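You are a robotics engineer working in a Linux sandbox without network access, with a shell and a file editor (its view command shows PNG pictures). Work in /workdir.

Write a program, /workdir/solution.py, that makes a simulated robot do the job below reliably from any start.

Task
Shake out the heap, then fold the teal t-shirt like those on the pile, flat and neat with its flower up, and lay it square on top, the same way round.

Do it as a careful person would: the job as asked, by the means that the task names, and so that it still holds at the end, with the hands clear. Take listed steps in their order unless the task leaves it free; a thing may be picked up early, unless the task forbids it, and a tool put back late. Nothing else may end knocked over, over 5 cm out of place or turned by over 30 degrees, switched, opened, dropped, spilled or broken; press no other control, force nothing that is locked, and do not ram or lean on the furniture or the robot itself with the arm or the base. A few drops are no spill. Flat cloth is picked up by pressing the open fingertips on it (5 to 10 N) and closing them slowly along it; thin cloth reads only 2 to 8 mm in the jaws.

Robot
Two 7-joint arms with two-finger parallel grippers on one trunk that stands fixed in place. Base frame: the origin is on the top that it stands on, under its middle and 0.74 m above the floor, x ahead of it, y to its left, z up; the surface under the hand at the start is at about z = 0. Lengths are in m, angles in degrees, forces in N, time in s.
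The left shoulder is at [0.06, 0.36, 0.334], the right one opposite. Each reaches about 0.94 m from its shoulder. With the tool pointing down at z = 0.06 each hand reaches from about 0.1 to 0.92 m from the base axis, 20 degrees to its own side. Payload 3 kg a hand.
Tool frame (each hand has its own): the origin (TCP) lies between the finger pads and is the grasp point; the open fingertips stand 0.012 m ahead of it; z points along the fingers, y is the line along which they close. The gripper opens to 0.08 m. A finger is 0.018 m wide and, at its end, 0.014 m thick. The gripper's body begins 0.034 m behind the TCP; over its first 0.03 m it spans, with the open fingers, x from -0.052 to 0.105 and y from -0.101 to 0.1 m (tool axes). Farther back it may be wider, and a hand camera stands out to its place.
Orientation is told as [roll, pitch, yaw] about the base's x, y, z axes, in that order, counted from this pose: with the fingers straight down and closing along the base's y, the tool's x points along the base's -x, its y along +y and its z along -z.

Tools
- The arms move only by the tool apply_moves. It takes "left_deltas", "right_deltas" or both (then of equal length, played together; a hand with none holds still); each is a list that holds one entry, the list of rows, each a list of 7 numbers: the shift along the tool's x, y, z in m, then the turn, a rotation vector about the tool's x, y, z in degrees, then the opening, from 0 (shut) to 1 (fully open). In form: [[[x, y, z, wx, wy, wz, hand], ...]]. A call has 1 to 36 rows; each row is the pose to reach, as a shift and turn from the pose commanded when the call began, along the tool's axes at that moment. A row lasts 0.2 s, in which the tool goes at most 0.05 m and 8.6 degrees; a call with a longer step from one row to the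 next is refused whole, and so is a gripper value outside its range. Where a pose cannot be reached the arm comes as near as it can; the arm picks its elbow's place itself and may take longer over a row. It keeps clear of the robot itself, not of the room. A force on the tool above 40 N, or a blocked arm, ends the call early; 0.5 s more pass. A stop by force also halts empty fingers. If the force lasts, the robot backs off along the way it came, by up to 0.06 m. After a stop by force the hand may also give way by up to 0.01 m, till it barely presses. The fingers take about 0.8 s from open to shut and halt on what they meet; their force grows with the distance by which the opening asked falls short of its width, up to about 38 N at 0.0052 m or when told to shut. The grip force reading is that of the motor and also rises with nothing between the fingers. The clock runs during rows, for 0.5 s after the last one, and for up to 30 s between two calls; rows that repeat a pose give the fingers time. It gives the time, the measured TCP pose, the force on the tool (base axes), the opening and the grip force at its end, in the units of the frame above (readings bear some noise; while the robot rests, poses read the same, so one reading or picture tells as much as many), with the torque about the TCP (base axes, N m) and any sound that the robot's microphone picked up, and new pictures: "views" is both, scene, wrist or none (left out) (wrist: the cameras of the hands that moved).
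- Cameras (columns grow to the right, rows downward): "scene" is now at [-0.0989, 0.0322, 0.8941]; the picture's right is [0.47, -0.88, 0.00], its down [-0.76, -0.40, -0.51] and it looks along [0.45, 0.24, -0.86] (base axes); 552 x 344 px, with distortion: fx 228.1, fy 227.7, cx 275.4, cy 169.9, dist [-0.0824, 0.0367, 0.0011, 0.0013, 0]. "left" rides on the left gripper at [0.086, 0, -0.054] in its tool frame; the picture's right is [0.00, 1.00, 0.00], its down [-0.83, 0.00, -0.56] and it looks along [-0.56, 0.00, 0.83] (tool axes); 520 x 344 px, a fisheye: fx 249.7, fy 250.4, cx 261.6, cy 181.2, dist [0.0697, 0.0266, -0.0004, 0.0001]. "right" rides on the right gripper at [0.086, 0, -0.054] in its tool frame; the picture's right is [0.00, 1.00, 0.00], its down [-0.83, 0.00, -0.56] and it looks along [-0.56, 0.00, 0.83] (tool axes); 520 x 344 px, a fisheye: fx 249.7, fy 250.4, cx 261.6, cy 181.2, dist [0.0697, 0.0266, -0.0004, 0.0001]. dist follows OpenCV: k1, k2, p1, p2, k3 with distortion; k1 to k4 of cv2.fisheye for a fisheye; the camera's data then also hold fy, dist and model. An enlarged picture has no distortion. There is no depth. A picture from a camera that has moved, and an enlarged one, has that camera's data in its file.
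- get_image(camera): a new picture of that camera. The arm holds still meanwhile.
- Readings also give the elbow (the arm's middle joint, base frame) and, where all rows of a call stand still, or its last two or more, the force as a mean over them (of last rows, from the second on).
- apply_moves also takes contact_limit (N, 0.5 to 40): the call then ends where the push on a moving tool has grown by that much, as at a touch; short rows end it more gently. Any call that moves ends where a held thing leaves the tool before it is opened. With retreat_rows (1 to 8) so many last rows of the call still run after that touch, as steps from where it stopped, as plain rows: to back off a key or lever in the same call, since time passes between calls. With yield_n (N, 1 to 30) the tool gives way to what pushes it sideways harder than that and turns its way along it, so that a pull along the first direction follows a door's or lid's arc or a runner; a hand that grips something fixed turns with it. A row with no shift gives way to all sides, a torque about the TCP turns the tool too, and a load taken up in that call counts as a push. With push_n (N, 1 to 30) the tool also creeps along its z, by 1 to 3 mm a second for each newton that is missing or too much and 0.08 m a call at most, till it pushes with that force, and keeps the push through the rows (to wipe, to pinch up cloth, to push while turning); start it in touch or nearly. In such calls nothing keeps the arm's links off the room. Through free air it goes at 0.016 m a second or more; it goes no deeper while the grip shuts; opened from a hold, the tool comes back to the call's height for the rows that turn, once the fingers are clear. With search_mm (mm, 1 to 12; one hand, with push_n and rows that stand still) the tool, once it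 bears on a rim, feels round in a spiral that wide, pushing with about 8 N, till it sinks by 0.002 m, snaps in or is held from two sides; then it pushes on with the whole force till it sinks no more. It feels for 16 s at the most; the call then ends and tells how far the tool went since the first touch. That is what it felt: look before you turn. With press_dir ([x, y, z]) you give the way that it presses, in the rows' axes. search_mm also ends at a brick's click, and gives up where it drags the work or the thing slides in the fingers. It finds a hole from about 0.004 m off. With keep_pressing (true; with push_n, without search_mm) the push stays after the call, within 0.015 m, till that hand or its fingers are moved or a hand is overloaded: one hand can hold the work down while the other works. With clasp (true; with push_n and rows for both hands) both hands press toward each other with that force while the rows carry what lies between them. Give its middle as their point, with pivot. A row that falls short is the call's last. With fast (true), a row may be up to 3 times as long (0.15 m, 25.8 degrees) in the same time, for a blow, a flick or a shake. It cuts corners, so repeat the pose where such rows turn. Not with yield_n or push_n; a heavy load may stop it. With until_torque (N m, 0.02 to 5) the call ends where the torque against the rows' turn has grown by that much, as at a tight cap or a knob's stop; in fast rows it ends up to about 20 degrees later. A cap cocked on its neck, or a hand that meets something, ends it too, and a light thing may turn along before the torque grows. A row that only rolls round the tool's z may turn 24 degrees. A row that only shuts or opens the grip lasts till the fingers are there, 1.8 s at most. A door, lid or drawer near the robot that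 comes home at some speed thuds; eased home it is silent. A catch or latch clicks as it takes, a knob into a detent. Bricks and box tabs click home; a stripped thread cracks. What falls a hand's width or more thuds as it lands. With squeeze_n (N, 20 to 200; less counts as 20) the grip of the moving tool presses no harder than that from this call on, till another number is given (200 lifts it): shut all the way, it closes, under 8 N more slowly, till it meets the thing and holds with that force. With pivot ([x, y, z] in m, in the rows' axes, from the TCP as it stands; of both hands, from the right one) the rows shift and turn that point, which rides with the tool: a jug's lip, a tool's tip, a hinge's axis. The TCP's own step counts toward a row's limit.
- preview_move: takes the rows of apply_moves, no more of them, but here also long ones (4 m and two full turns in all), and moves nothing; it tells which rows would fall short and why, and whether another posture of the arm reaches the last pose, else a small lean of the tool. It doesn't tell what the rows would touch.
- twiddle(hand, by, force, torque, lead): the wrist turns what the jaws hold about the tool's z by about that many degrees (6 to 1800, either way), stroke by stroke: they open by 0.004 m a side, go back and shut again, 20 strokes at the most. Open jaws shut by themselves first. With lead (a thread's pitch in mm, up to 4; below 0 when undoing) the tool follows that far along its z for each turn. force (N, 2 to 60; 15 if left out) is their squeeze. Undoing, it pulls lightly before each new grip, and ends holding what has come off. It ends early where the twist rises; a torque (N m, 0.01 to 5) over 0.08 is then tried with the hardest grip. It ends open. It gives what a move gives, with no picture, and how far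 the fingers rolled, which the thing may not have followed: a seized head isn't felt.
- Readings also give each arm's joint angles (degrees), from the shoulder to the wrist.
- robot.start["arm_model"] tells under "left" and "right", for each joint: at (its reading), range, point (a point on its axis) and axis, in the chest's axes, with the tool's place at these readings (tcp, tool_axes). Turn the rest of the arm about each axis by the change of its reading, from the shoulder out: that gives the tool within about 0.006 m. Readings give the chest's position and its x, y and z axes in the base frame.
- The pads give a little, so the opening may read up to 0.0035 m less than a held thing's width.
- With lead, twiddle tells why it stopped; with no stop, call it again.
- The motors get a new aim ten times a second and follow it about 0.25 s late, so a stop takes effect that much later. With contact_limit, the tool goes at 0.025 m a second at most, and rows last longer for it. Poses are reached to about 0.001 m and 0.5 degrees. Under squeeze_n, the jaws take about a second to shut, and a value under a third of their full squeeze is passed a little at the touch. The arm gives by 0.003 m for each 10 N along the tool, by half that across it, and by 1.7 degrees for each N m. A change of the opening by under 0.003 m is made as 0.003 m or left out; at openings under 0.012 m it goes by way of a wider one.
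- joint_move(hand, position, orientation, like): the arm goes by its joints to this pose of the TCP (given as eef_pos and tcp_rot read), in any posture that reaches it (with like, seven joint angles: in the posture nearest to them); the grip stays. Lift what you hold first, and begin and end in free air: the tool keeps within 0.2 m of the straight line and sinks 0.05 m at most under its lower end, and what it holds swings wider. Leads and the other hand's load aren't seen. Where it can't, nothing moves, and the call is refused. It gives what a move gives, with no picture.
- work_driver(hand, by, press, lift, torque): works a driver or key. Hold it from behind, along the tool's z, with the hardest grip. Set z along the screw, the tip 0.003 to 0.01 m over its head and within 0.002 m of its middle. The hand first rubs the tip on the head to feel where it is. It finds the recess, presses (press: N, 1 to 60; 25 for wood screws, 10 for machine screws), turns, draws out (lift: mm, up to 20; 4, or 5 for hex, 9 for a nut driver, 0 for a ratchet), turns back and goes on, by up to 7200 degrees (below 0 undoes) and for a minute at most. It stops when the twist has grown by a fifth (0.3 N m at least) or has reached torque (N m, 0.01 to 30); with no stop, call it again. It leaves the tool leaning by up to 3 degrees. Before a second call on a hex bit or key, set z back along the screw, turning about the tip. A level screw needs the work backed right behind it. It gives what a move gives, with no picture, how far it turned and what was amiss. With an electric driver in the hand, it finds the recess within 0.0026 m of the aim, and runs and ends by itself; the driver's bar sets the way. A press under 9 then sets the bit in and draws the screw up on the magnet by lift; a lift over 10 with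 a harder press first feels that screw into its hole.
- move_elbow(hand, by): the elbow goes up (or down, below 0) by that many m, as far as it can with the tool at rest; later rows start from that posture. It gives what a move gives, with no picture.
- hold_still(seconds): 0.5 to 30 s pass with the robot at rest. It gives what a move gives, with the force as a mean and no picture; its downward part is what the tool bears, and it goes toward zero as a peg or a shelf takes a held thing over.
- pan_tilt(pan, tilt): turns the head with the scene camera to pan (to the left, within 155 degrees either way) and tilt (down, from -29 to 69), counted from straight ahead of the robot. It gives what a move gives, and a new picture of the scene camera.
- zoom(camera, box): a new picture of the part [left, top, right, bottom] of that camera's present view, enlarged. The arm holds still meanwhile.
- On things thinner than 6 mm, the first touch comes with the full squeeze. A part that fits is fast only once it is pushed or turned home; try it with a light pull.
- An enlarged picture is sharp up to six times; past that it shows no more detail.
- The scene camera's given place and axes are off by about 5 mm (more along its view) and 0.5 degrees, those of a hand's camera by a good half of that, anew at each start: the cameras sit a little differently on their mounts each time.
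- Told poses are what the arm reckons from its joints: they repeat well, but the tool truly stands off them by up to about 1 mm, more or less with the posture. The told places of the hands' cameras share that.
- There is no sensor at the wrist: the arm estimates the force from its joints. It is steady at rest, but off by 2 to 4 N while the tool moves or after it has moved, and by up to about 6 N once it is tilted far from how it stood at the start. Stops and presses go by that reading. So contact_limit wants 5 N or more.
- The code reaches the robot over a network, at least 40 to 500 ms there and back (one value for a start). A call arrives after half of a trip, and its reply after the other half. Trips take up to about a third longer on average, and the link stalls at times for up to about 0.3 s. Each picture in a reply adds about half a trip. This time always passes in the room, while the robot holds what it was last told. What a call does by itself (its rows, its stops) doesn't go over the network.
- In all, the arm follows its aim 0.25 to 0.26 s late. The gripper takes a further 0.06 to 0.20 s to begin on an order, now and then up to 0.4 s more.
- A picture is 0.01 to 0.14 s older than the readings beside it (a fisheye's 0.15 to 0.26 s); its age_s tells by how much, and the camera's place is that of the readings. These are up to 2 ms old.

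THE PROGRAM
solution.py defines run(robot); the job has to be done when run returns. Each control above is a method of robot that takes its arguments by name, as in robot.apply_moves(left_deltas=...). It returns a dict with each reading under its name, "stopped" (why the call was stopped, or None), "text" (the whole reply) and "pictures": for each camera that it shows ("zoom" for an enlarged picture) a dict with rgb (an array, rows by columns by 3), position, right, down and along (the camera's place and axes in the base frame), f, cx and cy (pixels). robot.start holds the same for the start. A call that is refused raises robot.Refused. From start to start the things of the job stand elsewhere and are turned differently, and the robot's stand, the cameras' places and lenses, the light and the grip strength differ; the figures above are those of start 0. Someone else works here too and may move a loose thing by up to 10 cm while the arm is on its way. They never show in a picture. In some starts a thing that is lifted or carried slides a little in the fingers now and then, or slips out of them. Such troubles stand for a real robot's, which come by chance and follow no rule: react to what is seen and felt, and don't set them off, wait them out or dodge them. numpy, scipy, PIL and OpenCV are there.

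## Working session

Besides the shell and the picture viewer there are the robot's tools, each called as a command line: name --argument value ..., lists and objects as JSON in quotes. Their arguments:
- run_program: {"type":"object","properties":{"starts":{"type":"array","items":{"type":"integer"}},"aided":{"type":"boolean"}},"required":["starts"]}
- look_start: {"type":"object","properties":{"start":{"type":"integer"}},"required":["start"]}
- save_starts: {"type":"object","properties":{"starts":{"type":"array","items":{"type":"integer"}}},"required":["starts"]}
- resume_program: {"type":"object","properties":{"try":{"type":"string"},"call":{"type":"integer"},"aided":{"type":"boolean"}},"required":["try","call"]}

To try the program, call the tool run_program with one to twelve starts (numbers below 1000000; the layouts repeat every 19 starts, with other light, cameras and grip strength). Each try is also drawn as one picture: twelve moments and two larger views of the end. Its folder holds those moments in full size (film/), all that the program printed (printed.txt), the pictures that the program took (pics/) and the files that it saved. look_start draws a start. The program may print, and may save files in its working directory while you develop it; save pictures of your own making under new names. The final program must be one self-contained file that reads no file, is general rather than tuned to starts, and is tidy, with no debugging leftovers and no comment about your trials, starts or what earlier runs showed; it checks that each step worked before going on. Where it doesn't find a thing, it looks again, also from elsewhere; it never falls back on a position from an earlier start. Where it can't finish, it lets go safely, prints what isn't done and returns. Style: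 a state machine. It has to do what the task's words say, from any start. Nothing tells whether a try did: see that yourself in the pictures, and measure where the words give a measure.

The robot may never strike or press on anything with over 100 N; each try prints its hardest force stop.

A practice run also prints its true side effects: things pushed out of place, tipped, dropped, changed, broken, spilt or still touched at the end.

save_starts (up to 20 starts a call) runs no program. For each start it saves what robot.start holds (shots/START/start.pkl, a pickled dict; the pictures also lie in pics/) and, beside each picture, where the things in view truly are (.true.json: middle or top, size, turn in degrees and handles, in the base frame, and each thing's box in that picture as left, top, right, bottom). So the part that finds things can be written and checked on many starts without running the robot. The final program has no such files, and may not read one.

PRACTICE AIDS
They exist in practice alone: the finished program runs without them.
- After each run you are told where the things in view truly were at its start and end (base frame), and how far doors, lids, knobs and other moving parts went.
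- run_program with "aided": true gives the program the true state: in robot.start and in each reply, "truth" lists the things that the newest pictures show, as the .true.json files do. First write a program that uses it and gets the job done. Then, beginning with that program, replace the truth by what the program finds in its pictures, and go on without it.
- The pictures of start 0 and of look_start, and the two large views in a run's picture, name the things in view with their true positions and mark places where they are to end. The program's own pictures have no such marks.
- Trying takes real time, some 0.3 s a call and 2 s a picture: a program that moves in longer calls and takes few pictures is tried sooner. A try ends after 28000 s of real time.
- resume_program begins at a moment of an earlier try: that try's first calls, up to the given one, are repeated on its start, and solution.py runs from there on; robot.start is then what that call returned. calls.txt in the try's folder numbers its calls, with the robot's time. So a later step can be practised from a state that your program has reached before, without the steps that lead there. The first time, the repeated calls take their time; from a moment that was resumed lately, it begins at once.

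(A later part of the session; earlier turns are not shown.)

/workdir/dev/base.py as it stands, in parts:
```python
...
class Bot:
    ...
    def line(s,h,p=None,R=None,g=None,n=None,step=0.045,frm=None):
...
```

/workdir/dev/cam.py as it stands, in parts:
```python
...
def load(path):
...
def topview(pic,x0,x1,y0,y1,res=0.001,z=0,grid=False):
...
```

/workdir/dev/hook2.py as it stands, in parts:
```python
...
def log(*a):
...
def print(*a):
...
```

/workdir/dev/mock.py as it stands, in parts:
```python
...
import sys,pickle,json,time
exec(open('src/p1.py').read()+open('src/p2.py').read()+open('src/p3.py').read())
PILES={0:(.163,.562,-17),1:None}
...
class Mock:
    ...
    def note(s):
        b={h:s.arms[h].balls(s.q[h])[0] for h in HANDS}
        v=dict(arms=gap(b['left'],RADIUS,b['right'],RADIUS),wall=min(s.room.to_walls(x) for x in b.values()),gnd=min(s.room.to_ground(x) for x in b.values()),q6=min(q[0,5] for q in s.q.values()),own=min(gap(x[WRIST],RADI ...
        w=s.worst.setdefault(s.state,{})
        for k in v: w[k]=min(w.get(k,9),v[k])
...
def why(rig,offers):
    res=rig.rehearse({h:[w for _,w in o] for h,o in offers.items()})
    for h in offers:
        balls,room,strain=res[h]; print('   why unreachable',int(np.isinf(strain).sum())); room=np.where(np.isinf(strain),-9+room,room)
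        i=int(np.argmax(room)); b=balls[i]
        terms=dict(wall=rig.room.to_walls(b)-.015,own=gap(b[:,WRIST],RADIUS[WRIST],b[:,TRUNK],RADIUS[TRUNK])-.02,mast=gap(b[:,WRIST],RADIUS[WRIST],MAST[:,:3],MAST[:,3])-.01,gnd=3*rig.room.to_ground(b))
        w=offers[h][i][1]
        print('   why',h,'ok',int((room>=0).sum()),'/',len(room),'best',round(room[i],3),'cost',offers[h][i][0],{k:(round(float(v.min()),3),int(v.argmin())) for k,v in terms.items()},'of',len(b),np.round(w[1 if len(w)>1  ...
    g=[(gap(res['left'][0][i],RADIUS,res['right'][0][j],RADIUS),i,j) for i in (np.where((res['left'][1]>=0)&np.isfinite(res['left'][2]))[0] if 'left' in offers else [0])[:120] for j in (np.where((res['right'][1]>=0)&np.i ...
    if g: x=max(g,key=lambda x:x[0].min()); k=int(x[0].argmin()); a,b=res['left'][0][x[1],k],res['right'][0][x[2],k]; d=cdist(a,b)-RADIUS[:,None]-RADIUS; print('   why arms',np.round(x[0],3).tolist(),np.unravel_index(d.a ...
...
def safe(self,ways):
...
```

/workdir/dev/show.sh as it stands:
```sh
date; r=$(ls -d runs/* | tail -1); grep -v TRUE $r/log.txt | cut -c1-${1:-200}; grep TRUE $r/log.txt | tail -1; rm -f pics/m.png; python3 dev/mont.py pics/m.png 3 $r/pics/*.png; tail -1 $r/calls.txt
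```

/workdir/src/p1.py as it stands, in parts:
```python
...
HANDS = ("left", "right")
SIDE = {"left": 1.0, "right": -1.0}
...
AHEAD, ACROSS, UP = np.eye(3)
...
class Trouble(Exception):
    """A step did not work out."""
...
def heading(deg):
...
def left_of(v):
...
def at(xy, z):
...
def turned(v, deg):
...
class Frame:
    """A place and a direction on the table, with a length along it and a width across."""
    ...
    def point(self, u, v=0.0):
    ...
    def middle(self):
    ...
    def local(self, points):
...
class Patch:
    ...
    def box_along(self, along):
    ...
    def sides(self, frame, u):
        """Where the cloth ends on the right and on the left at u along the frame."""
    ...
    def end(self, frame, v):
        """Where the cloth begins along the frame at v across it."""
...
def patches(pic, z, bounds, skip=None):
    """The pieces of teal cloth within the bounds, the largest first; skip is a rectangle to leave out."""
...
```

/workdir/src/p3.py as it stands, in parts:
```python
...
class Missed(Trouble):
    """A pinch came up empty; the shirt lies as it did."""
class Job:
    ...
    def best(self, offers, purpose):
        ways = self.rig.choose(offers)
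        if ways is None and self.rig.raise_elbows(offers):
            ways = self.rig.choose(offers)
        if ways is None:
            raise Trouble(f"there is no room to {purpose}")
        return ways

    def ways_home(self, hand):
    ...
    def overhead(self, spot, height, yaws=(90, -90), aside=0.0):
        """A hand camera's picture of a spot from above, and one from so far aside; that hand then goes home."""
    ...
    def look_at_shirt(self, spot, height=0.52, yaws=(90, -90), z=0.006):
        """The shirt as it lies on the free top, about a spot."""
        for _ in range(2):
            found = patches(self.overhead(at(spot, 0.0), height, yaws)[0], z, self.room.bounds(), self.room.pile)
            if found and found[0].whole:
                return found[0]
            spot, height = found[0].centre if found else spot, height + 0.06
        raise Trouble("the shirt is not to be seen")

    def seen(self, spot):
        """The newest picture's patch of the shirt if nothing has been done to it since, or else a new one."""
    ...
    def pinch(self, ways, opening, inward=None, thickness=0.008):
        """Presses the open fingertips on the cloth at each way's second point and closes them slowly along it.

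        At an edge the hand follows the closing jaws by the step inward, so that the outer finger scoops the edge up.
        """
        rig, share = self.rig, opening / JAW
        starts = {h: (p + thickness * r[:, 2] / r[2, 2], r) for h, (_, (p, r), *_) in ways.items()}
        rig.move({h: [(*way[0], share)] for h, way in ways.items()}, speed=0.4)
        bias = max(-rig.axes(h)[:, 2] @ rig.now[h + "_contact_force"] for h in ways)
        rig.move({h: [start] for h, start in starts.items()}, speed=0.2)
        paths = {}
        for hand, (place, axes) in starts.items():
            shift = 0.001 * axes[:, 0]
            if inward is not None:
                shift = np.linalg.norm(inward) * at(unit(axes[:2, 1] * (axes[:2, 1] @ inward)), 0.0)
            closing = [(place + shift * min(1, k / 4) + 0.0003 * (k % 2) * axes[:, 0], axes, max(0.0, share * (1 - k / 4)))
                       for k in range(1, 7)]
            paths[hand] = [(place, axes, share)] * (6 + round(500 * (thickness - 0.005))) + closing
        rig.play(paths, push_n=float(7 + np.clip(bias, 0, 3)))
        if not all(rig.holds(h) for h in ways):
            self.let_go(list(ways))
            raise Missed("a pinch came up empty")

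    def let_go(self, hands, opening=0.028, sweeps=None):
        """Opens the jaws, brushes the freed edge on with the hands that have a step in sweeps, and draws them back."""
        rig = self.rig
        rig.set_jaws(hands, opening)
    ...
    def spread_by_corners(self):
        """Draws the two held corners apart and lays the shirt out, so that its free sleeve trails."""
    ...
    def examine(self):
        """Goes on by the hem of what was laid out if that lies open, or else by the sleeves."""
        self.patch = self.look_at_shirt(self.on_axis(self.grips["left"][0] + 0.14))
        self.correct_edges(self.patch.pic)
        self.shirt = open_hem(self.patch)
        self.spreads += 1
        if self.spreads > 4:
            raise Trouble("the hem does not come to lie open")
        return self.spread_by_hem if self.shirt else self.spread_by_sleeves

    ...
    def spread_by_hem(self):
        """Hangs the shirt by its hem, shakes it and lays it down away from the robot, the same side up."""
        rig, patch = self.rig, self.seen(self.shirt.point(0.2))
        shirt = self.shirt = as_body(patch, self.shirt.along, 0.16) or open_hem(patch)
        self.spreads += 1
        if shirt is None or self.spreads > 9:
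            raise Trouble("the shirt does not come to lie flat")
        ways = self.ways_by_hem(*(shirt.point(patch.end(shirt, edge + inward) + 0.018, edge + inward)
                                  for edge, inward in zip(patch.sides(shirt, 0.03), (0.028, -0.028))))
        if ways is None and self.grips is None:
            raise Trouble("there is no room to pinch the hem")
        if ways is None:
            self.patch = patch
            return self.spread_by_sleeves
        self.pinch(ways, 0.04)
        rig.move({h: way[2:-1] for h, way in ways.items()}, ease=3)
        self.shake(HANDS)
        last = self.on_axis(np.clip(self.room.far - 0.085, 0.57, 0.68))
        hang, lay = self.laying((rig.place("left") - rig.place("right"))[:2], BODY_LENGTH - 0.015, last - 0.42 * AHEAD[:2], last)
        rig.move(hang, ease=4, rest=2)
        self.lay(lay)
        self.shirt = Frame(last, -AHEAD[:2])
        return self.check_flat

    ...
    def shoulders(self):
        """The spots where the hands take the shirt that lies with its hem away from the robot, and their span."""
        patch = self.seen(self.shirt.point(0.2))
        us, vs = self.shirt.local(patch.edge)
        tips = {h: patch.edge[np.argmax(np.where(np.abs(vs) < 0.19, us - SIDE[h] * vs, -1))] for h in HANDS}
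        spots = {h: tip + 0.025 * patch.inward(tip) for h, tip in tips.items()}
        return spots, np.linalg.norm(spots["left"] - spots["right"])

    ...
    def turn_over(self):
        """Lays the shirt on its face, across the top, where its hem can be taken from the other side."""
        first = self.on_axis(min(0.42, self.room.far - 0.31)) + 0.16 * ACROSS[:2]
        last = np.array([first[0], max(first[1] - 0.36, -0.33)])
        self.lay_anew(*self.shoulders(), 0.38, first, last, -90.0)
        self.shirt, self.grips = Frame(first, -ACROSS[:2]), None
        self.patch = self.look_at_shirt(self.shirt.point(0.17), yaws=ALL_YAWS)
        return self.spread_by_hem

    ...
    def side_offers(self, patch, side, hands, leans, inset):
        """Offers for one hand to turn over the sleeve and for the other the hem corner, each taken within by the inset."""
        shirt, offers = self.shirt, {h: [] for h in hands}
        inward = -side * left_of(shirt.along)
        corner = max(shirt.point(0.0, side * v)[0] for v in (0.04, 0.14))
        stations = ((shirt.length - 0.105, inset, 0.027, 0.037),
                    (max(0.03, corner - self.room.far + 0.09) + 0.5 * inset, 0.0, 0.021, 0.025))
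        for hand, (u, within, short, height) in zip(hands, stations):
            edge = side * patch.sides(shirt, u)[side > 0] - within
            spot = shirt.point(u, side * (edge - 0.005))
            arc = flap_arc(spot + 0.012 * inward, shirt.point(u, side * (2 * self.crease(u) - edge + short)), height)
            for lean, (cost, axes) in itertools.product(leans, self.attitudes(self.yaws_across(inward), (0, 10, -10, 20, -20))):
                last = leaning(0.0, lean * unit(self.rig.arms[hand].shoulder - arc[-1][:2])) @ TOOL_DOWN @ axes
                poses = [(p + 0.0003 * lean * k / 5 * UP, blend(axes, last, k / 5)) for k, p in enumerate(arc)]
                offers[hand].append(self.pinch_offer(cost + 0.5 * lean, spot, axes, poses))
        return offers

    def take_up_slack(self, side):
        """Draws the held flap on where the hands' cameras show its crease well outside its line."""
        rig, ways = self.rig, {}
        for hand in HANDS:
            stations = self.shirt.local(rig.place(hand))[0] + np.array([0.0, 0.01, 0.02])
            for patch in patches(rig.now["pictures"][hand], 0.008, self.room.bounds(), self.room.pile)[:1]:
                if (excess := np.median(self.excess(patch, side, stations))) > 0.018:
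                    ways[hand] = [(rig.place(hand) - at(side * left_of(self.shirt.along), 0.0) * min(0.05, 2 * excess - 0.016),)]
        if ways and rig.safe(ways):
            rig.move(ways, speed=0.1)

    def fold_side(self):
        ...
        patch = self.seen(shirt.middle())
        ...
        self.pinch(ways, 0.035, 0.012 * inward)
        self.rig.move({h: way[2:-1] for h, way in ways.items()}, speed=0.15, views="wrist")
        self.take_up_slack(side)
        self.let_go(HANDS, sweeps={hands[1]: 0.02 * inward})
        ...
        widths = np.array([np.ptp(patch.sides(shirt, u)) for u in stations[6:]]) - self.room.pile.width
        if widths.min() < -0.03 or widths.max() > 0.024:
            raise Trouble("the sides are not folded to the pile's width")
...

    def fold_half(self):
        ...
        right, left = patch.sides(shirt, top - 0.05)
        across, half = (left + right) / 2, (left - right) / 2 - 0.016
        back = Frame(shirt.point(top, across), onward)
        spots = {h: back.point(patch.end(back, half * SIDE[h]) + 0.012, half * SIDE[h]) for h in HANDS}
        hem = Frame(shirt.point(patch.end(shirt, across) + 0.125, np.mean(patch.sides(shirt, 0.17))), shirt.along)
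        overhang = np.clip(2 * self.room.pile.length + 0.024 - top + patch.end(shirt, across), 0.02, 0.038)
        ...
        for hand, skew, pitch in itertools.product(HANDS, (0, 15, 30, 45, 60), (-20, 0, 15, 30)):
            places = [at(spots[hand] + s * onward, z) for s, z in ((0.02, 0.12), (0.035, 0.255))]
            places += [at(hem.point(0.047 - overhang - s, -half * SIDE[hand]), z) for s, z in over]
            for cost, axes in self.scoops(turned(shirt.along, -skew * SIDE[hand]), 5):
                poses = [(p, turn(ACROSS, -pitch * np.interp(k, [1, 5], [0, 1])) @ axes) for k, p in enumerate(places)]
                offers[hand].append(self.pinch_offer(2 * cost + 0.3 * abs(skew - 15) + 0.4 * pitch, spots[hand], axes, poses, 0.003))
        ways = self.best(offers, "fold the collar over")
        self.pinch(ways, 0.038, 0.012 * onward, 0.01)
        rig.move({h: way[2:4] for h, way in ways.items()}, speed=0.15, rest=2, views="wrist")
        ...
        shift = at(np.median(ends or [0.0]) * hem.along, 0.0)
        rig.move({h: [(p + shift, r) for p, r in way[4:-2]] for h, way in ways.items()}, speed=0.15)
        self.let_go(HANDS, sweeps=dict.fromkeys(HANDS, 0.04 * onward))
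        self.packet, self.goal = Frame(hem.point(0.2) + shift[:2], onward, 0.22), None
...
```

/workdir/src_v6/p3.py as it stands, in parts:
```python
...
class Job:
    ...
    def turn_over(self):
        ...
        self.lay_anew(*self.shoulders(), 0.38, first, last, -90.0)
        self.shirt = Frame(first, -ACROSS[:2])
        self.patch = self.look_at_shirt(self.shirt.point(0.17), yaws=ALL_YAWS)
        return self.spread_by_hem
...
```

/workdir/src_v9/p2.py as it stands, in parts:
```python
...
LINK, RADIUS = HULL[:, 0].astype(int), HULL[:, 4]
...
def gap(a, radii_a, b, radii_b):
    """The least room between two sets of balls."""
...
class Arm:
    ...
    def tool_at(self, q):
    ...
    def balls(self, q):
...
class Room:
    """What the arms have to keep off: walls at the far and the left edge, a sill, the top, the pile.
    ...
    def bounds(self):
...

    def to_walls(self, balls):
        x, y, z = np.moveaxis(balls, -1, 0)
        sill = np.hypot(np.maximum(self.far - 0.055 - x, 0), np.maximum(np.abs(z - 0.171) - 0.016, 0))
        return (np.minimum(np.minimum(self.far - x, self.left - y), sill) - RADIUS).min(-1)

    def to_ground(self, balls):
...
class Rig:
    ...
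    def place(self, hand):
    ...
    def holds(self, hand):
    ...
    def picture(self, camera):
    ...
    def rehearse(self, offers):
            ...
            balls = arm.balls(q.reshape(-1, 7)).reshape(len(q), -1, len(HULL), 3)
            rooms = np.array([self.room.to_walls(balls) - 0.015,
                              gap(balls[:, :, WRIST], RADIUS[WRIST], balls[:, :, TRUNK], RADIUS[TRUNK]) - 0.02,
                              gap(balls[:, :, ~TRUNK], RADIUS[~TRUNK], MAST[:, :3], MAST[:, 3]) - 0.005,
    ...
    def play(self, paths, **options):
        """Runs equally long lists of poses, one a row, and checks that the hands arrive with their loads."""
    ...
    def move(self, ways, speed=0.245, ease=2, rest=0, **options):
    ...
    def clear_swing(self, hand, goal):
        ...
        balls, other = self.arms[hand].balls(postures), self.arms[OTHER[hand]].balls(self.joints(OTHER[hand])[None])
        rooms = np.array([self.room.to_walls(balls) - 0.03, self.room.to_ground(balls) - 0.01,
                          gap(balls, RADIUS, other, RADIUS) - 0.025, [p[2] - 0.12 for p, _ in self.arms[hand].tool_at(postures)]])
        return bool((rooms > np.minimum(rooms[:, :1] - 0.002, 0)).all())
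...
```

```bash
cd /workdir; cp -r src src_v10; python3 - <<'E'
import re
def sub(f,a,b,n=1):
    s=open(f).read(); assert s.count(a)>=1,(f,a); assert n!=1 or s.count(a)==1,(a,s.count(a)); open(f,'w').write(s.replace(a,b))
p2,p3='src/p2.py','src/p3.py'
sub(p2,'''    def to_walls(self, balls):
        x, y, z = np.moveaxis(balls, -1, 0)
        sill = np.hypot(np.maximum(self.far - 0.055 - x, 0), np.maximum(np.abs(z - 0.171) - 0.016, 0))
        return (np.minimum(np.minimum(self.far - x, self.left - y), sill) - RADIUS).min(-1)
''','''    def to_far_wall(self, balls):
        x, z = balls[..., 0], balls[..., 2]
        sill = np.hypot(np.maximum(self.far - 0.055 - x, 0), np.maximum(np.abs(z - 0.171) - 0.016, 0))
        return (np.minimum(self.far - x, sill) - RADIUS).min(-1)

    def to_left_wall(self, balls):
        return (self.left - balls[..., 1] - RADIUS).min(-1)
''')
sub(p2,'''np.array([self.room.to_walls(balls) - 0.015,
''','''np.array([self.room.to_far_wall(balls) - 0.015, self.room.to_left_wall(balls) - 0.025,
''')
sub(p2,'''np.array([self.room.to_walls(balls) - 0.03, self.room.to_ground(balls) - 0.01,
                          gap(balls, RADIUS, other, RADIUS) - 0.025, [p[2] - 0.12 for p, _ in self.arms[hand].tool_at(postures)]])''',
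'''np.array([self.room.to_far_wall(balls) - 0.03, self.room.to_left_wall(balls) - 0.03,
                          self.room.to_ground(balls) - 0.01, gap(balls, RADIUS, other, RADIUS) - 0.025,
                          [p[2] - 0.12 for p, _ in self.arms[hand].tool_at(postures)]])''')
sub(p3,'''        for _ in range(2):
            found = patches(self.overhead(at(spot, 0.0), height, yaws)[0], z, self.room.bounds(), self.room.pile)
            if found and found[0].whole:
                return found[0]
            spot, height = found[0].centre if found else spot, height + 0.06
        raise''','''        for rise in (0.0, 0.05, 0.1):
            found = patches(self.overhead(at(spot, 0.0), height + rise, yaws)[0], z, self.room.bounds(), self.room.pile)
            if found and found[0].whole:
                return found[0]
            if found:
                box = found[0].box_along(AHEAD[:2])
                spot, yaws = box.middle(), (0, 20, -20) if box.width > box.length + 0.1 else yaws
        raise''')
sub(p3,'''        rig.play(paths, push_n=float(7 + np.clip(bias, 0, 3)))
        if not all(rig.holds(h) for h in ways):
            self.let_go(list(ways))
            raise Missed("a pinch came up empty")
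''','''        try:
            rig.play(paths, push_n=float(7 + np.clip(bias, 0, 3)))
            if not all(rig.holds(h) for h in ways):
                raise Trouble("the jaws are empty")
        except Trouble as trouble:
            self.let_go(list(ways))
            raise Missed(f"a pinch failed: {trouble}") from trouble
''')
sub(p3,'''        if self.spreads > 4:
            raise Trouble("the hem does not come to lie open")
''','''        if self.shirt is None and self.spreads > 3:
            raise Trouble("the hem does not come to lie open")
''')
sub(p3,'''        if ways is None and self.grips is None:
            raise Trouble("there is no room to pinch the hem")
        if ways is None:
            self.patch = patch
            return self.spread_by_sleeves
''','''        if ways is None:
            self.patch = patch
            return self.spread_by_shoulders
''')
sub(p3,'''        self.shirt, self.grips = Frame(first, -ACROSS[:2]), None
''','''        self.shirt = Frame(first, -ACROSS[:2])
''')
sub(p3,'''        """The spots where the hands take the shirt that lies with its hem away from the robot, and their span."""
        patch = self.seen(self.shirt.point(0.2))
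        us, vs = self.shirt.local(patch.edge)
        tips = {h: patch.edge[np.argmax(np.where(np.abs(vs) < 0.19, us - SIDE[h] * vs, -1))] for h in HANDS}
        spots = {h: tip + 0.025 * patch.inward(tip) for h, tip in tips.items()}
''','''        """The spots where the hands take the open shirt by its shoulders, and their span."""
        patch = self.seen(self.shirt.point(0.2))
        us, vs = self.shirt.local(patch.edge)
        tips = [patch.edge[np.argmax(np.where(np.abs(vs) < 0.19, us + side * vs, -1))] for side in (1, -1)]
        spots = {h: tip + 0.025 * patch.inward(tip) for h, tip in zip(HANDS, sorted(tips, key=lambda p: -p[1]))}
''')
sub(p3,'''((shirt.length - 0.105, inset, 0.027, 0.037),''','''((shirt.length - 0.105, inset, 0.041, 0.037),''')
sub(p3,'''+ 0.5 * inset, 0.0, 0.021, 0.025))''','''+ 0.5 * inset, 0.0, 0.013, 0.025))''')
sub(p3,'''    def take_up_slack(self, side):
        """Draws the held flap on where the hands' cameras show its crease well outside its line."""
        rig, ways = self.rig, {}
        for hand in HANDS:
            stations = self.shirt.local(rig.place(hand))[0] + np.array([0.0, 0.01, 0.02])
            for patch in patches(rig.now["pictures"][hand], 0.008, self.room.bounds(), self.room.pile)[:1]:
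                if (excess := np.median(self.excess(patch, side, stations))) > 0.018:
                    ways[hand] = [(rig.place(hand) - at(side * left_of(self.shirt.along), 0.0) * min(0.05, 2 * excess - 0.016),)]
        if ways and rig.safe(ways):
            rig.move(ways, speed=0.1)
''','''    def take_up_slack(self, hand, side):
        """Draws the held flap on if the hand's camera shows its crease well outside its line."""
        rig, inward = self.rig, at(-side * left_of(self.shirt.along), 0.0)
        stations = self.shirt.local(rig.place(hand))[0] + np.array([0.0, 0.01, 0.02])
        for patch in patches(rig.picture(hand), 0.008, self.room.bounds(), self.room.pile)[:1]:
            excess = np.median(self.excess(patch, side, stations))
            way = {hand: [(rig.place(hand) + min(0.05, 2 * (excess - 0.016)) * inward,)]}
            if excess > 0.028 and rig.safe(way):
                rig.move(way, speed=0.1)
''')
sub(p3,'''speed=0.15, views="wrist")
        self.take_up_slack(side)''','''speed=0.15)
        self.take_up_slack(hands[0], side)''')
sub(p3,'widths.min() < -0.03 or','widths.min() < -0.034 or')
sub(p3,'''        across, half = (left + right) / 2, (left - right) / 2 - 0.016
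        back = Frame(shirt.point(top, across), onward)
        spots = {h: back.point(patch.end(back, half * SIDE[h]) + 0.012, half * SIDE[h]) for h in HANDS}
''','''        across = (left + right) / 2
        back = Frame(shirt.point(top, across), onward)
        edge = np.column_stack(back.local(patch.edge))
        spots = {h: edge[np.argmax(edge @ [-1, 1.5 * SIDE[h]])] + [0.012, -0.011 * SIDE[h]] for h in HANDS}
''')
sub(p3,'''            places = [at(spots[hand] + s * onward, z) for s, z in ((0.02, 0.12), (0.035, 0.255))]
            places += [at(hem.point(0.047 - overhang - s, -half * SIDE[hand]), z) for s, z in over]
''','''            u, v = spots[hand]
            places = [at(back.point(u + s, v), z) for s, z in ((0.02, 0.12), (0.035, 0.255))]
            places += [at(hem.point(u + 0.018 - overhang - s, -v), z) for s, z in over]
''')
sub(p3,'''0.4 * pitch, spots[hand], axes, poses, 0.003))''','''0.4 * pitch, back.point(u, v), axes, poses, 0.003))''')
sub(p3,'self.pinch(ways, 0.038, 0.012 * onward, 0.01)','self.pinch(ways, 0.046, 0.014 * onward, 0.01)')
E
sed -i 's/s.room.to_walls(x)/min(s.room.to_far_wall(x),s.room.to_left_wall(x))/; s/wall=rig.room.to_walls(b)-.015/wall=np.minimum(rig.room.to_far_wall(b)-.015,rig.room.to_left_wall(b)-.025)/' dev/mock.py; grep -n "to_walls" dev/*.py src/*.py | cut -c1-120; cat dev/rp.py; cat dev/wm.py
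```

```text
dev/fz2.py:6:        b=s.arms[h].balls(s.q[h])[0]; w=s.room.to_walls(b)
dev/h1.py:22:          {k:round(float(v.min()),3) for k,v in dict(wall=rig.room.to_walls(b)-.015,own=gap(b[:,WRIST],RADI
dev/hull.py:6:    i=np.argmin(np.where(TRUNK,9,b[h][:,2]-RADIUS)); print(h,'gnd',round(float(m.room.to_ground(b[h])),3),
dev/k7.py:19:q=np.array([40,47,1,78,-11,49,52.]); b=arms['left'].balls(q[None])[0]; print(Room(0.745,0.545).to_walls(b),
dev/k7.py:21:for q in np.linspace(q0,goal,16)[:7]: print(q.round(),round(float(Room(0.75,0.545).to_walls(arms['left'].ba
dev/t_arm.py:6:    print(h,np.round(T[0,7]@a.tcp+S[0,7],3),gap(b[WRIST],RADIUS[WRIST],b[TRUNK],RADIUS[TRUNK]),gap(b[WRIS
"""replay a planning step with a real picture"""
exec(open('dev/mock.py').read().split("if __name__")[0])
sys.path.insert(0,'dev'); from cam import load
def setup(n,far,left,pile,middle):
    m=Mock(n%19,'N'); job=Job(m); r=job.room; r.far,r.left,r.pile,r.pile_top=far,left,pile,0.042; job.middle=middle
    for h in HANDS:
        m.q[h]=m.arms[h].upright(*job.home(h))[None]; m.cmd[h]=m.fk(h)
    job.rig.now=m.reply(); job.rig.pose={h:job.rig.measured(h) for h in HANDS}; DEBUG[0]=True
    return m,job
def patch_of(job,f,z=0.006): 
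    pic=load(f)
    for k in ('position','right','down','along'): pic[k]=np.array(pic[k])
    return patches(pic,z,job.room.bounds(),job.room.pile)[0]
import sys,glob,cv2,numpy as np,os
rows=[]
for run in sys.argv[1:]:
    fs=sorted(glob.glob('runs/'+run+'/pics/*_left.png')); fs=[f for f in fs if os.path.exists(f.replace('_left','_right'))]
    import json
    fs=[f for f in fs if 0.22<json.load(open(f[:-4]+'.json'))['position'][2]<0.42 and not f.endswith('000_left.png')]
    f=fs[-1]; ims=[cv2.imread(g) for g in (f,f.replace('_left','_right'))]
    im=np.hstack(ims); cv2.putText(im,f[5:],(3,15),0,.5,(0,255,255),1); rows.append(im)
if len(rows)%2: rows.append(rows[0]*0)
cv2.imwrite('pics/m.png',np.vstack([np.hstack(rows[i:i+2]) for i in range(0,len(rows),2)]))
```

```bash
cd /workdir; cat > dev/hs.py <<'E'
exec(open('dev/rp.py').read())
from cam import topview
import re
ims=[]
for a in sys.argv[1:]:
    run,num=a.split('/'); f=f'runs/{run}/pics/{num}_right.png'
    L=open(f'runs/{run}/log.txt').read()
    fr=re.findall(r'as_body Frame\(\[([-\d.]+), ([-\d.]+)\] (-?\d+)deg ([\d.]+)x([\d.]+)',L)[-1]; fr=[float(x) for x in fr]
    shirt=Frame(np.array(fr[:2]),heading(fr[2]),fr[3],fr[4])
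    pl=re.findall(r'as_folded Frame\(\[([-\d.]+), ([-\d.]+)\] (-?\d+)deg ([\d.]+)x([\d.]+)',L)[0]; pl=[float(x) for x in pl]
    pic=load(f)
    for k in ('position','right','down','along'): pic[k]=np.array(pic[k])
    patch=patches(pic,0.006,Room(0.75,0.85).bounds(),Frame(np.array(pl[:2]),heading(pl[2]),pl[3],pl[4]))[0]
    onward, top = -shirt.along, shirt.local(patch.edge)[0].max()
    right, left = patch.sides(shirt, top - 0.05); across=(left+right)/2; half=(left-right)/2-0.016
    back = Frame(shirt.point(top, across), onward); edge = np.column_stack(back.local(patch.edge))
    new=[edge[np.argmax(edge @ [-1, 1.5 * SIDE[h]])] + [0.012, -0.011 * SIDE[h]] for h in HANDS]
    old=[(patch.end(back, half * SIDE[h]) + 0.012, half * SIDE[h]) for h in HANDS]
    print(a,'new',np.round(new,3).tolist(),'old',np.round(old,3).tolist(),'width',round(left-right,3))
    x,y=back.point(0.07); r=0.125; res=r/275
    im=topview(pic,x-r,x+r,y-r,y+r,res,0.006,False)[:550,:550,::-1].astype(np.float32)
    im=np.clip(255*(im/np.percentile(im,99))**0.9,0,255).astype(np.uint8).copy()
    px=lambda p:(int((y+r-p[1])/res),int((x+r-p[0])/res))
    for s in old: cv2.circle(im,px(back.point(*s)),5,(0,0,255),-1)
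    for s,h in zip(new,HANDS):
        p=back.point(*s); cv2.circle(im,px(p),5,(0,255,255),-1); d=turned(shirt.along,-15*SIDE[h])
        for e in (-1,1):
            c=p+e*0.030*d; cv2.polylines(im,[np.array([px(c+i*0.007*d+j*0.009*left_of(d)) for i,j in ((1,1),(1,-1),(-1,-1),(-1,1))])],True,(0,255,255))
    cv2.putText(im,a,(3,540),0,.5,(0,255,255),1); ims.append(cv2.resize(im,(550,550)))
while len(ims)%3: ims.append(ims[0]*0)
cv2.imwrite('pics/m.png',np.vstack([np.hstack(ims[i:i+3]) for i in range(0,len(ims),3)]))
E
grep -n "fold_half after" runs/042_start7[24]/log.txt; ls runs/042_start72/pics runs/042_start74/pics | grep -E "^(09|1[0-3]).*png" | tr '\n' ' '; python3 dev/hs.py 042_start66/206 042_start67/159 042_start77/115 042_start81/117 042_start76/116 042_start70/128 042_start68/122
```

```text
runs/042_start72/log.txt:144:STATE fold_half after call 92 wall 1318
runs/042_start74/log.txt:153:STATE fold_half after call 98 wall 1414
093_left.png 093_right.png 099_right.png 107_left.png 107_right.png 116_right.png 122_left.png 122_right.png 129_right.png 133_left.png 095_right.png 101_left.png 101_right.png 110_right.png 116_left.png 116_right.png 123_right.png 129_left.png 129_right.png 138_right.png 042_start66/206 new [[0.033, 0.075], [0.031, -0.066]] old [[0.019, 0.067], [0.022, -0.067]] width 0.166
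042_start67/159 new [[0.035, 0.071], [0.032, -0.072]] old [[0.021, 0.067], [0.022, -0.067]] width 0.166
042_start77/115 new [[0.036, 0.068], [0.036, -0.072]] old [[0.027, 0.068], [0.025, -0.068]] width 0.169
042_start81/117 new [[0.032, 0.063], [0.026, -0.061]] old [[0.021, 0.062], [0.019, -0.062]] width 0.155
042_start76/116 new [[0.03, 0.068], [0.036, -0.07]] old [[0.022, 0.067], [0.024, -0.067]] width 0.165
042_start70/128 new [[0.034, 0.065], [0.028, -0.068]] old [[0.024, 0.065], [0.014, -0.065]] width 0.162
042_start68/122 new [[0.025, 0.061], [0.029, -0.065]] old [[0.014, 0.061], [0.019, -0.061]] width 0.155
```

View /workdir/pics/m.png

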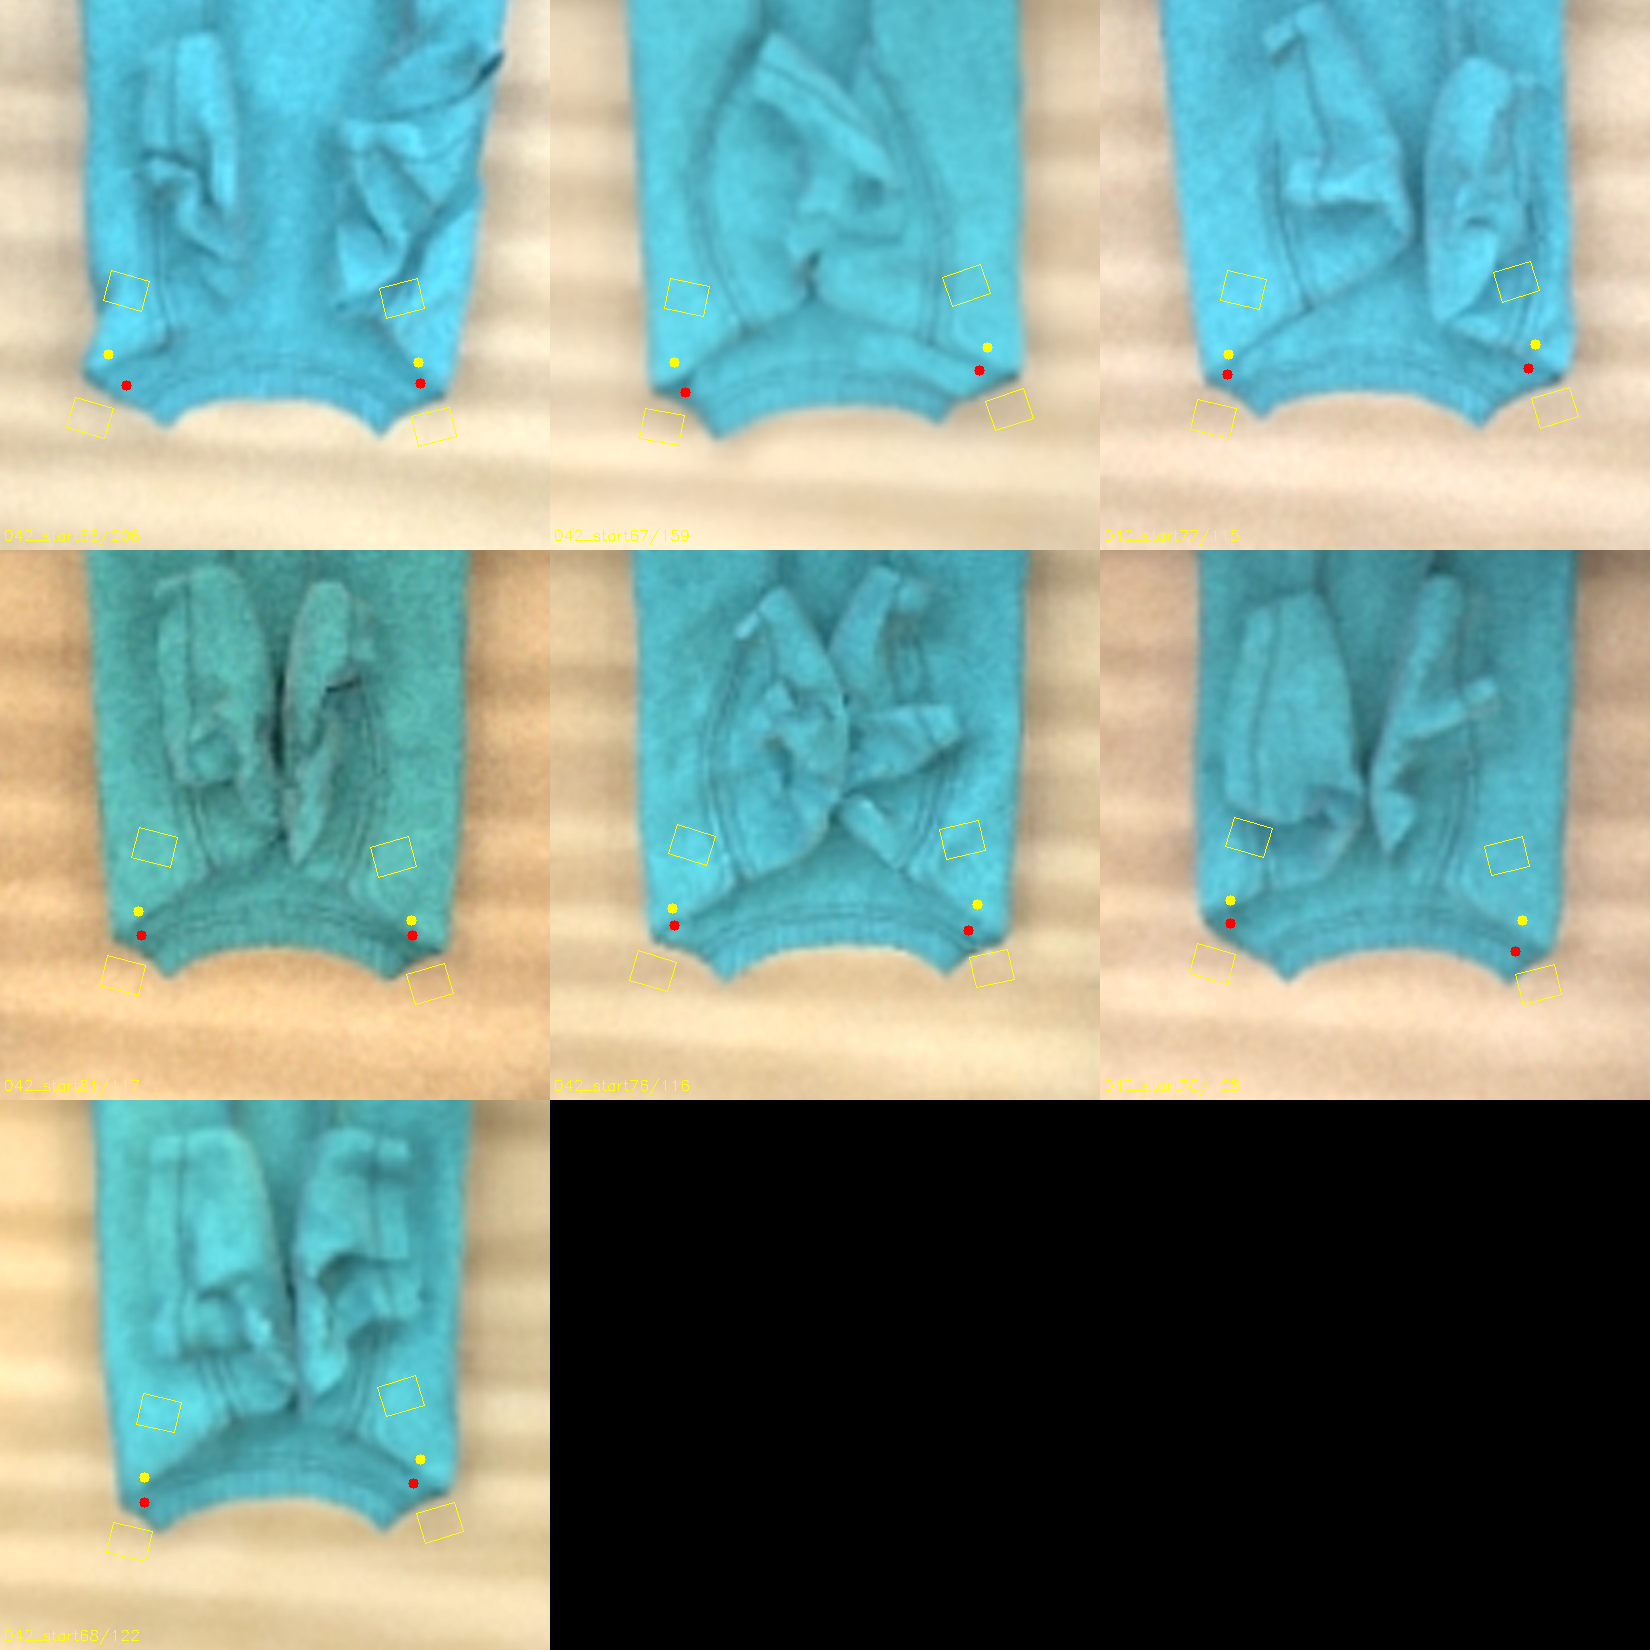

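```bash
cd /workdir; cat > dev/kp.py <<'E'
exec(open('dev/rp.py').read())
from cam import topview
import re,glob
ims=[]
for d in sorted(glob.glob('runs/0[34]*')):
    try: L=open(d+'/log.txt').read()
    except: continue
    g=re.findall(r"STATE spread_by_corners.*?let_go \{'left': \[\[([-\d.]+), ([-\d.]+).*?'right': \[\[([-\d.]+), ([-\d.]+)",L,re.S)
    pl=re.findall(r'as_folded Frame\(\[([-\d.]+), ([-\d.]+)\] (-?\d+)deg ([\d.]+)x([\d.]+)',L)
    if not g or not pl: continue
    pl=[float(x) for x in pl[0]]; g=np.array(g[0],float).reshape(2,2)
    fs=sorted(glob.glob(d+'/pics/*.png')); z=[i for i,f in enumerate(fs) if 'zoom' in f]
    k=[i for i in z if not any(0<j-i<4 for j in z)][0]
    for f in fs[k+1:k+3]:
        pic=load(f)
        for k in ('position','right','down','along'): pic[k]=np.array(pic[k])
        ps=patches(pic,0.006,Room(0.75,0.85).bounds(),Frame(np.array(pl[:2]),heading(pl[2]),pl[3],pl[4]))
        if ps and ps[0].whole: break
    else: print(d,'none'); continue
    patch=ps[0]; tip=patch.edge[np.argmax(patch.edge[:,0])]
    ends=[patch.edge[np.argmax(patch.edge[:,1]*s-0.5*np.abs(patch.edge[:,0]-gg[0]))] for s,gg in zip((1,-1),g)]
    o=np.linalg.norm(g-tip,axis=1); n=np.linalg.norm(np.array(ends)-tip,axis=1)
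    print(d[5:],'old',o.round(2),'new',n.round(2),'CHANGE' if o.argmax()!=n.argmax() else '', 'depth %.3f area %.3f'%(tip[0]-g[0,0],patch.area))
    x,y=0.42,g[:,1].mean(); im=topview(pic,x-.22,x+.22,y-.33,y+.33,0.002,0.006,False)[:220,:330,::-1].astype(np.float32)
    im=np.clip(255*(im/np.percentile(im,99))**0.9,0,255).astype(np.uint8).copy(); cv2.putText(im,d[5:]+' '+'LR'[n.argmax()],(3,15),0,.5,(0,0,255),1); ims.append(im)
while len(ims)%5: ims.append(ims[0]*0)
cv2.imwrite('pics/m.png',np.vstack([np.hstack(ims[i:i+5]) for i in range(0,len(ims),5)]))
E
python3 dev/kp.py
```

```text
033_start38 old [0.28 0.4 ] new [0.31 0.42]  depth 0.236 area 0.087
033_start42 old [0.44 0.27] new [0.49 0.32]  depth 0.248 area 0.099
033_start44 old [0.42 0.3 ] new [0.46 0.32]  depth 0.261 area 0.100
033_start45 old [0.31 0.47] new [0.33 0.47]  depth 0.288 area 0.102
033_start50 old [0.31 0.42] new [0.33 0.41]  depth 0.275 area 0.106
033_start53 old [0.38 0.33] new [0.4  0.36]  depth 0.252 area 0.105
041_start57 old [0.23 0.45] new [0.22 0.44]  depth 0.211 area 0.079
041_start59 old [0.46 0.28] new [0.48 0.32]  depth 0.263 area 0.091
041_start62 old [0.31 0.41] new [0.34 0.42]  depth 0.265 area 0.098
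041_start63 old [0.3  0.47] new [0.33 0.47]  depth 0.282 area 0.104
041_start64 old [0.26 0.3 ] new [0.28 0.31]  depth 0.144 area 0.048
041_start65 old [0.47 0.3 ] new [0.48 0.32]  depth 0.271 area 0.102
runs/042_start66 none
042_start67 old [0.3  0.42] new [0.34 0.45]  depth 0.269 area 0.100
042_start68 old [0.46 0.31] new [0.48 0.34]  depth 0.284 area 0.094
042_start69 old [0.33 0.27] new [0.35 0.29]  depth 0.183 area 0.052
042_start70 old [0.45 0.31] new [0.46 0.34]  depth 0.279 area 0.098
042_start72 old [0.31 0.48] new [0.31 0.41]  depth 0.293 area 0.101
042_start74 old [0.39 0.33] new [0.42 0.34]  depth 0.261 area 0.089
042_start76 old [0.45 0.3 ] new [0.47 0.33]  depth 0.272 area 0.095
042_start77 old [0.27 0.36] new [0.29 0.38]  depth 0.215 area 0.076
042_start78 old [0.33 0.24] new [0.28 0.32] CHANGE depth 0.161 area 0.051
042_start81 old [0.3  0.41] new [0.33 0.46]  depth 0.268 area 0.099
042_start83 old [0.31 0.45] new [0.34 0.47]  depth 0.284 area 0.100
```

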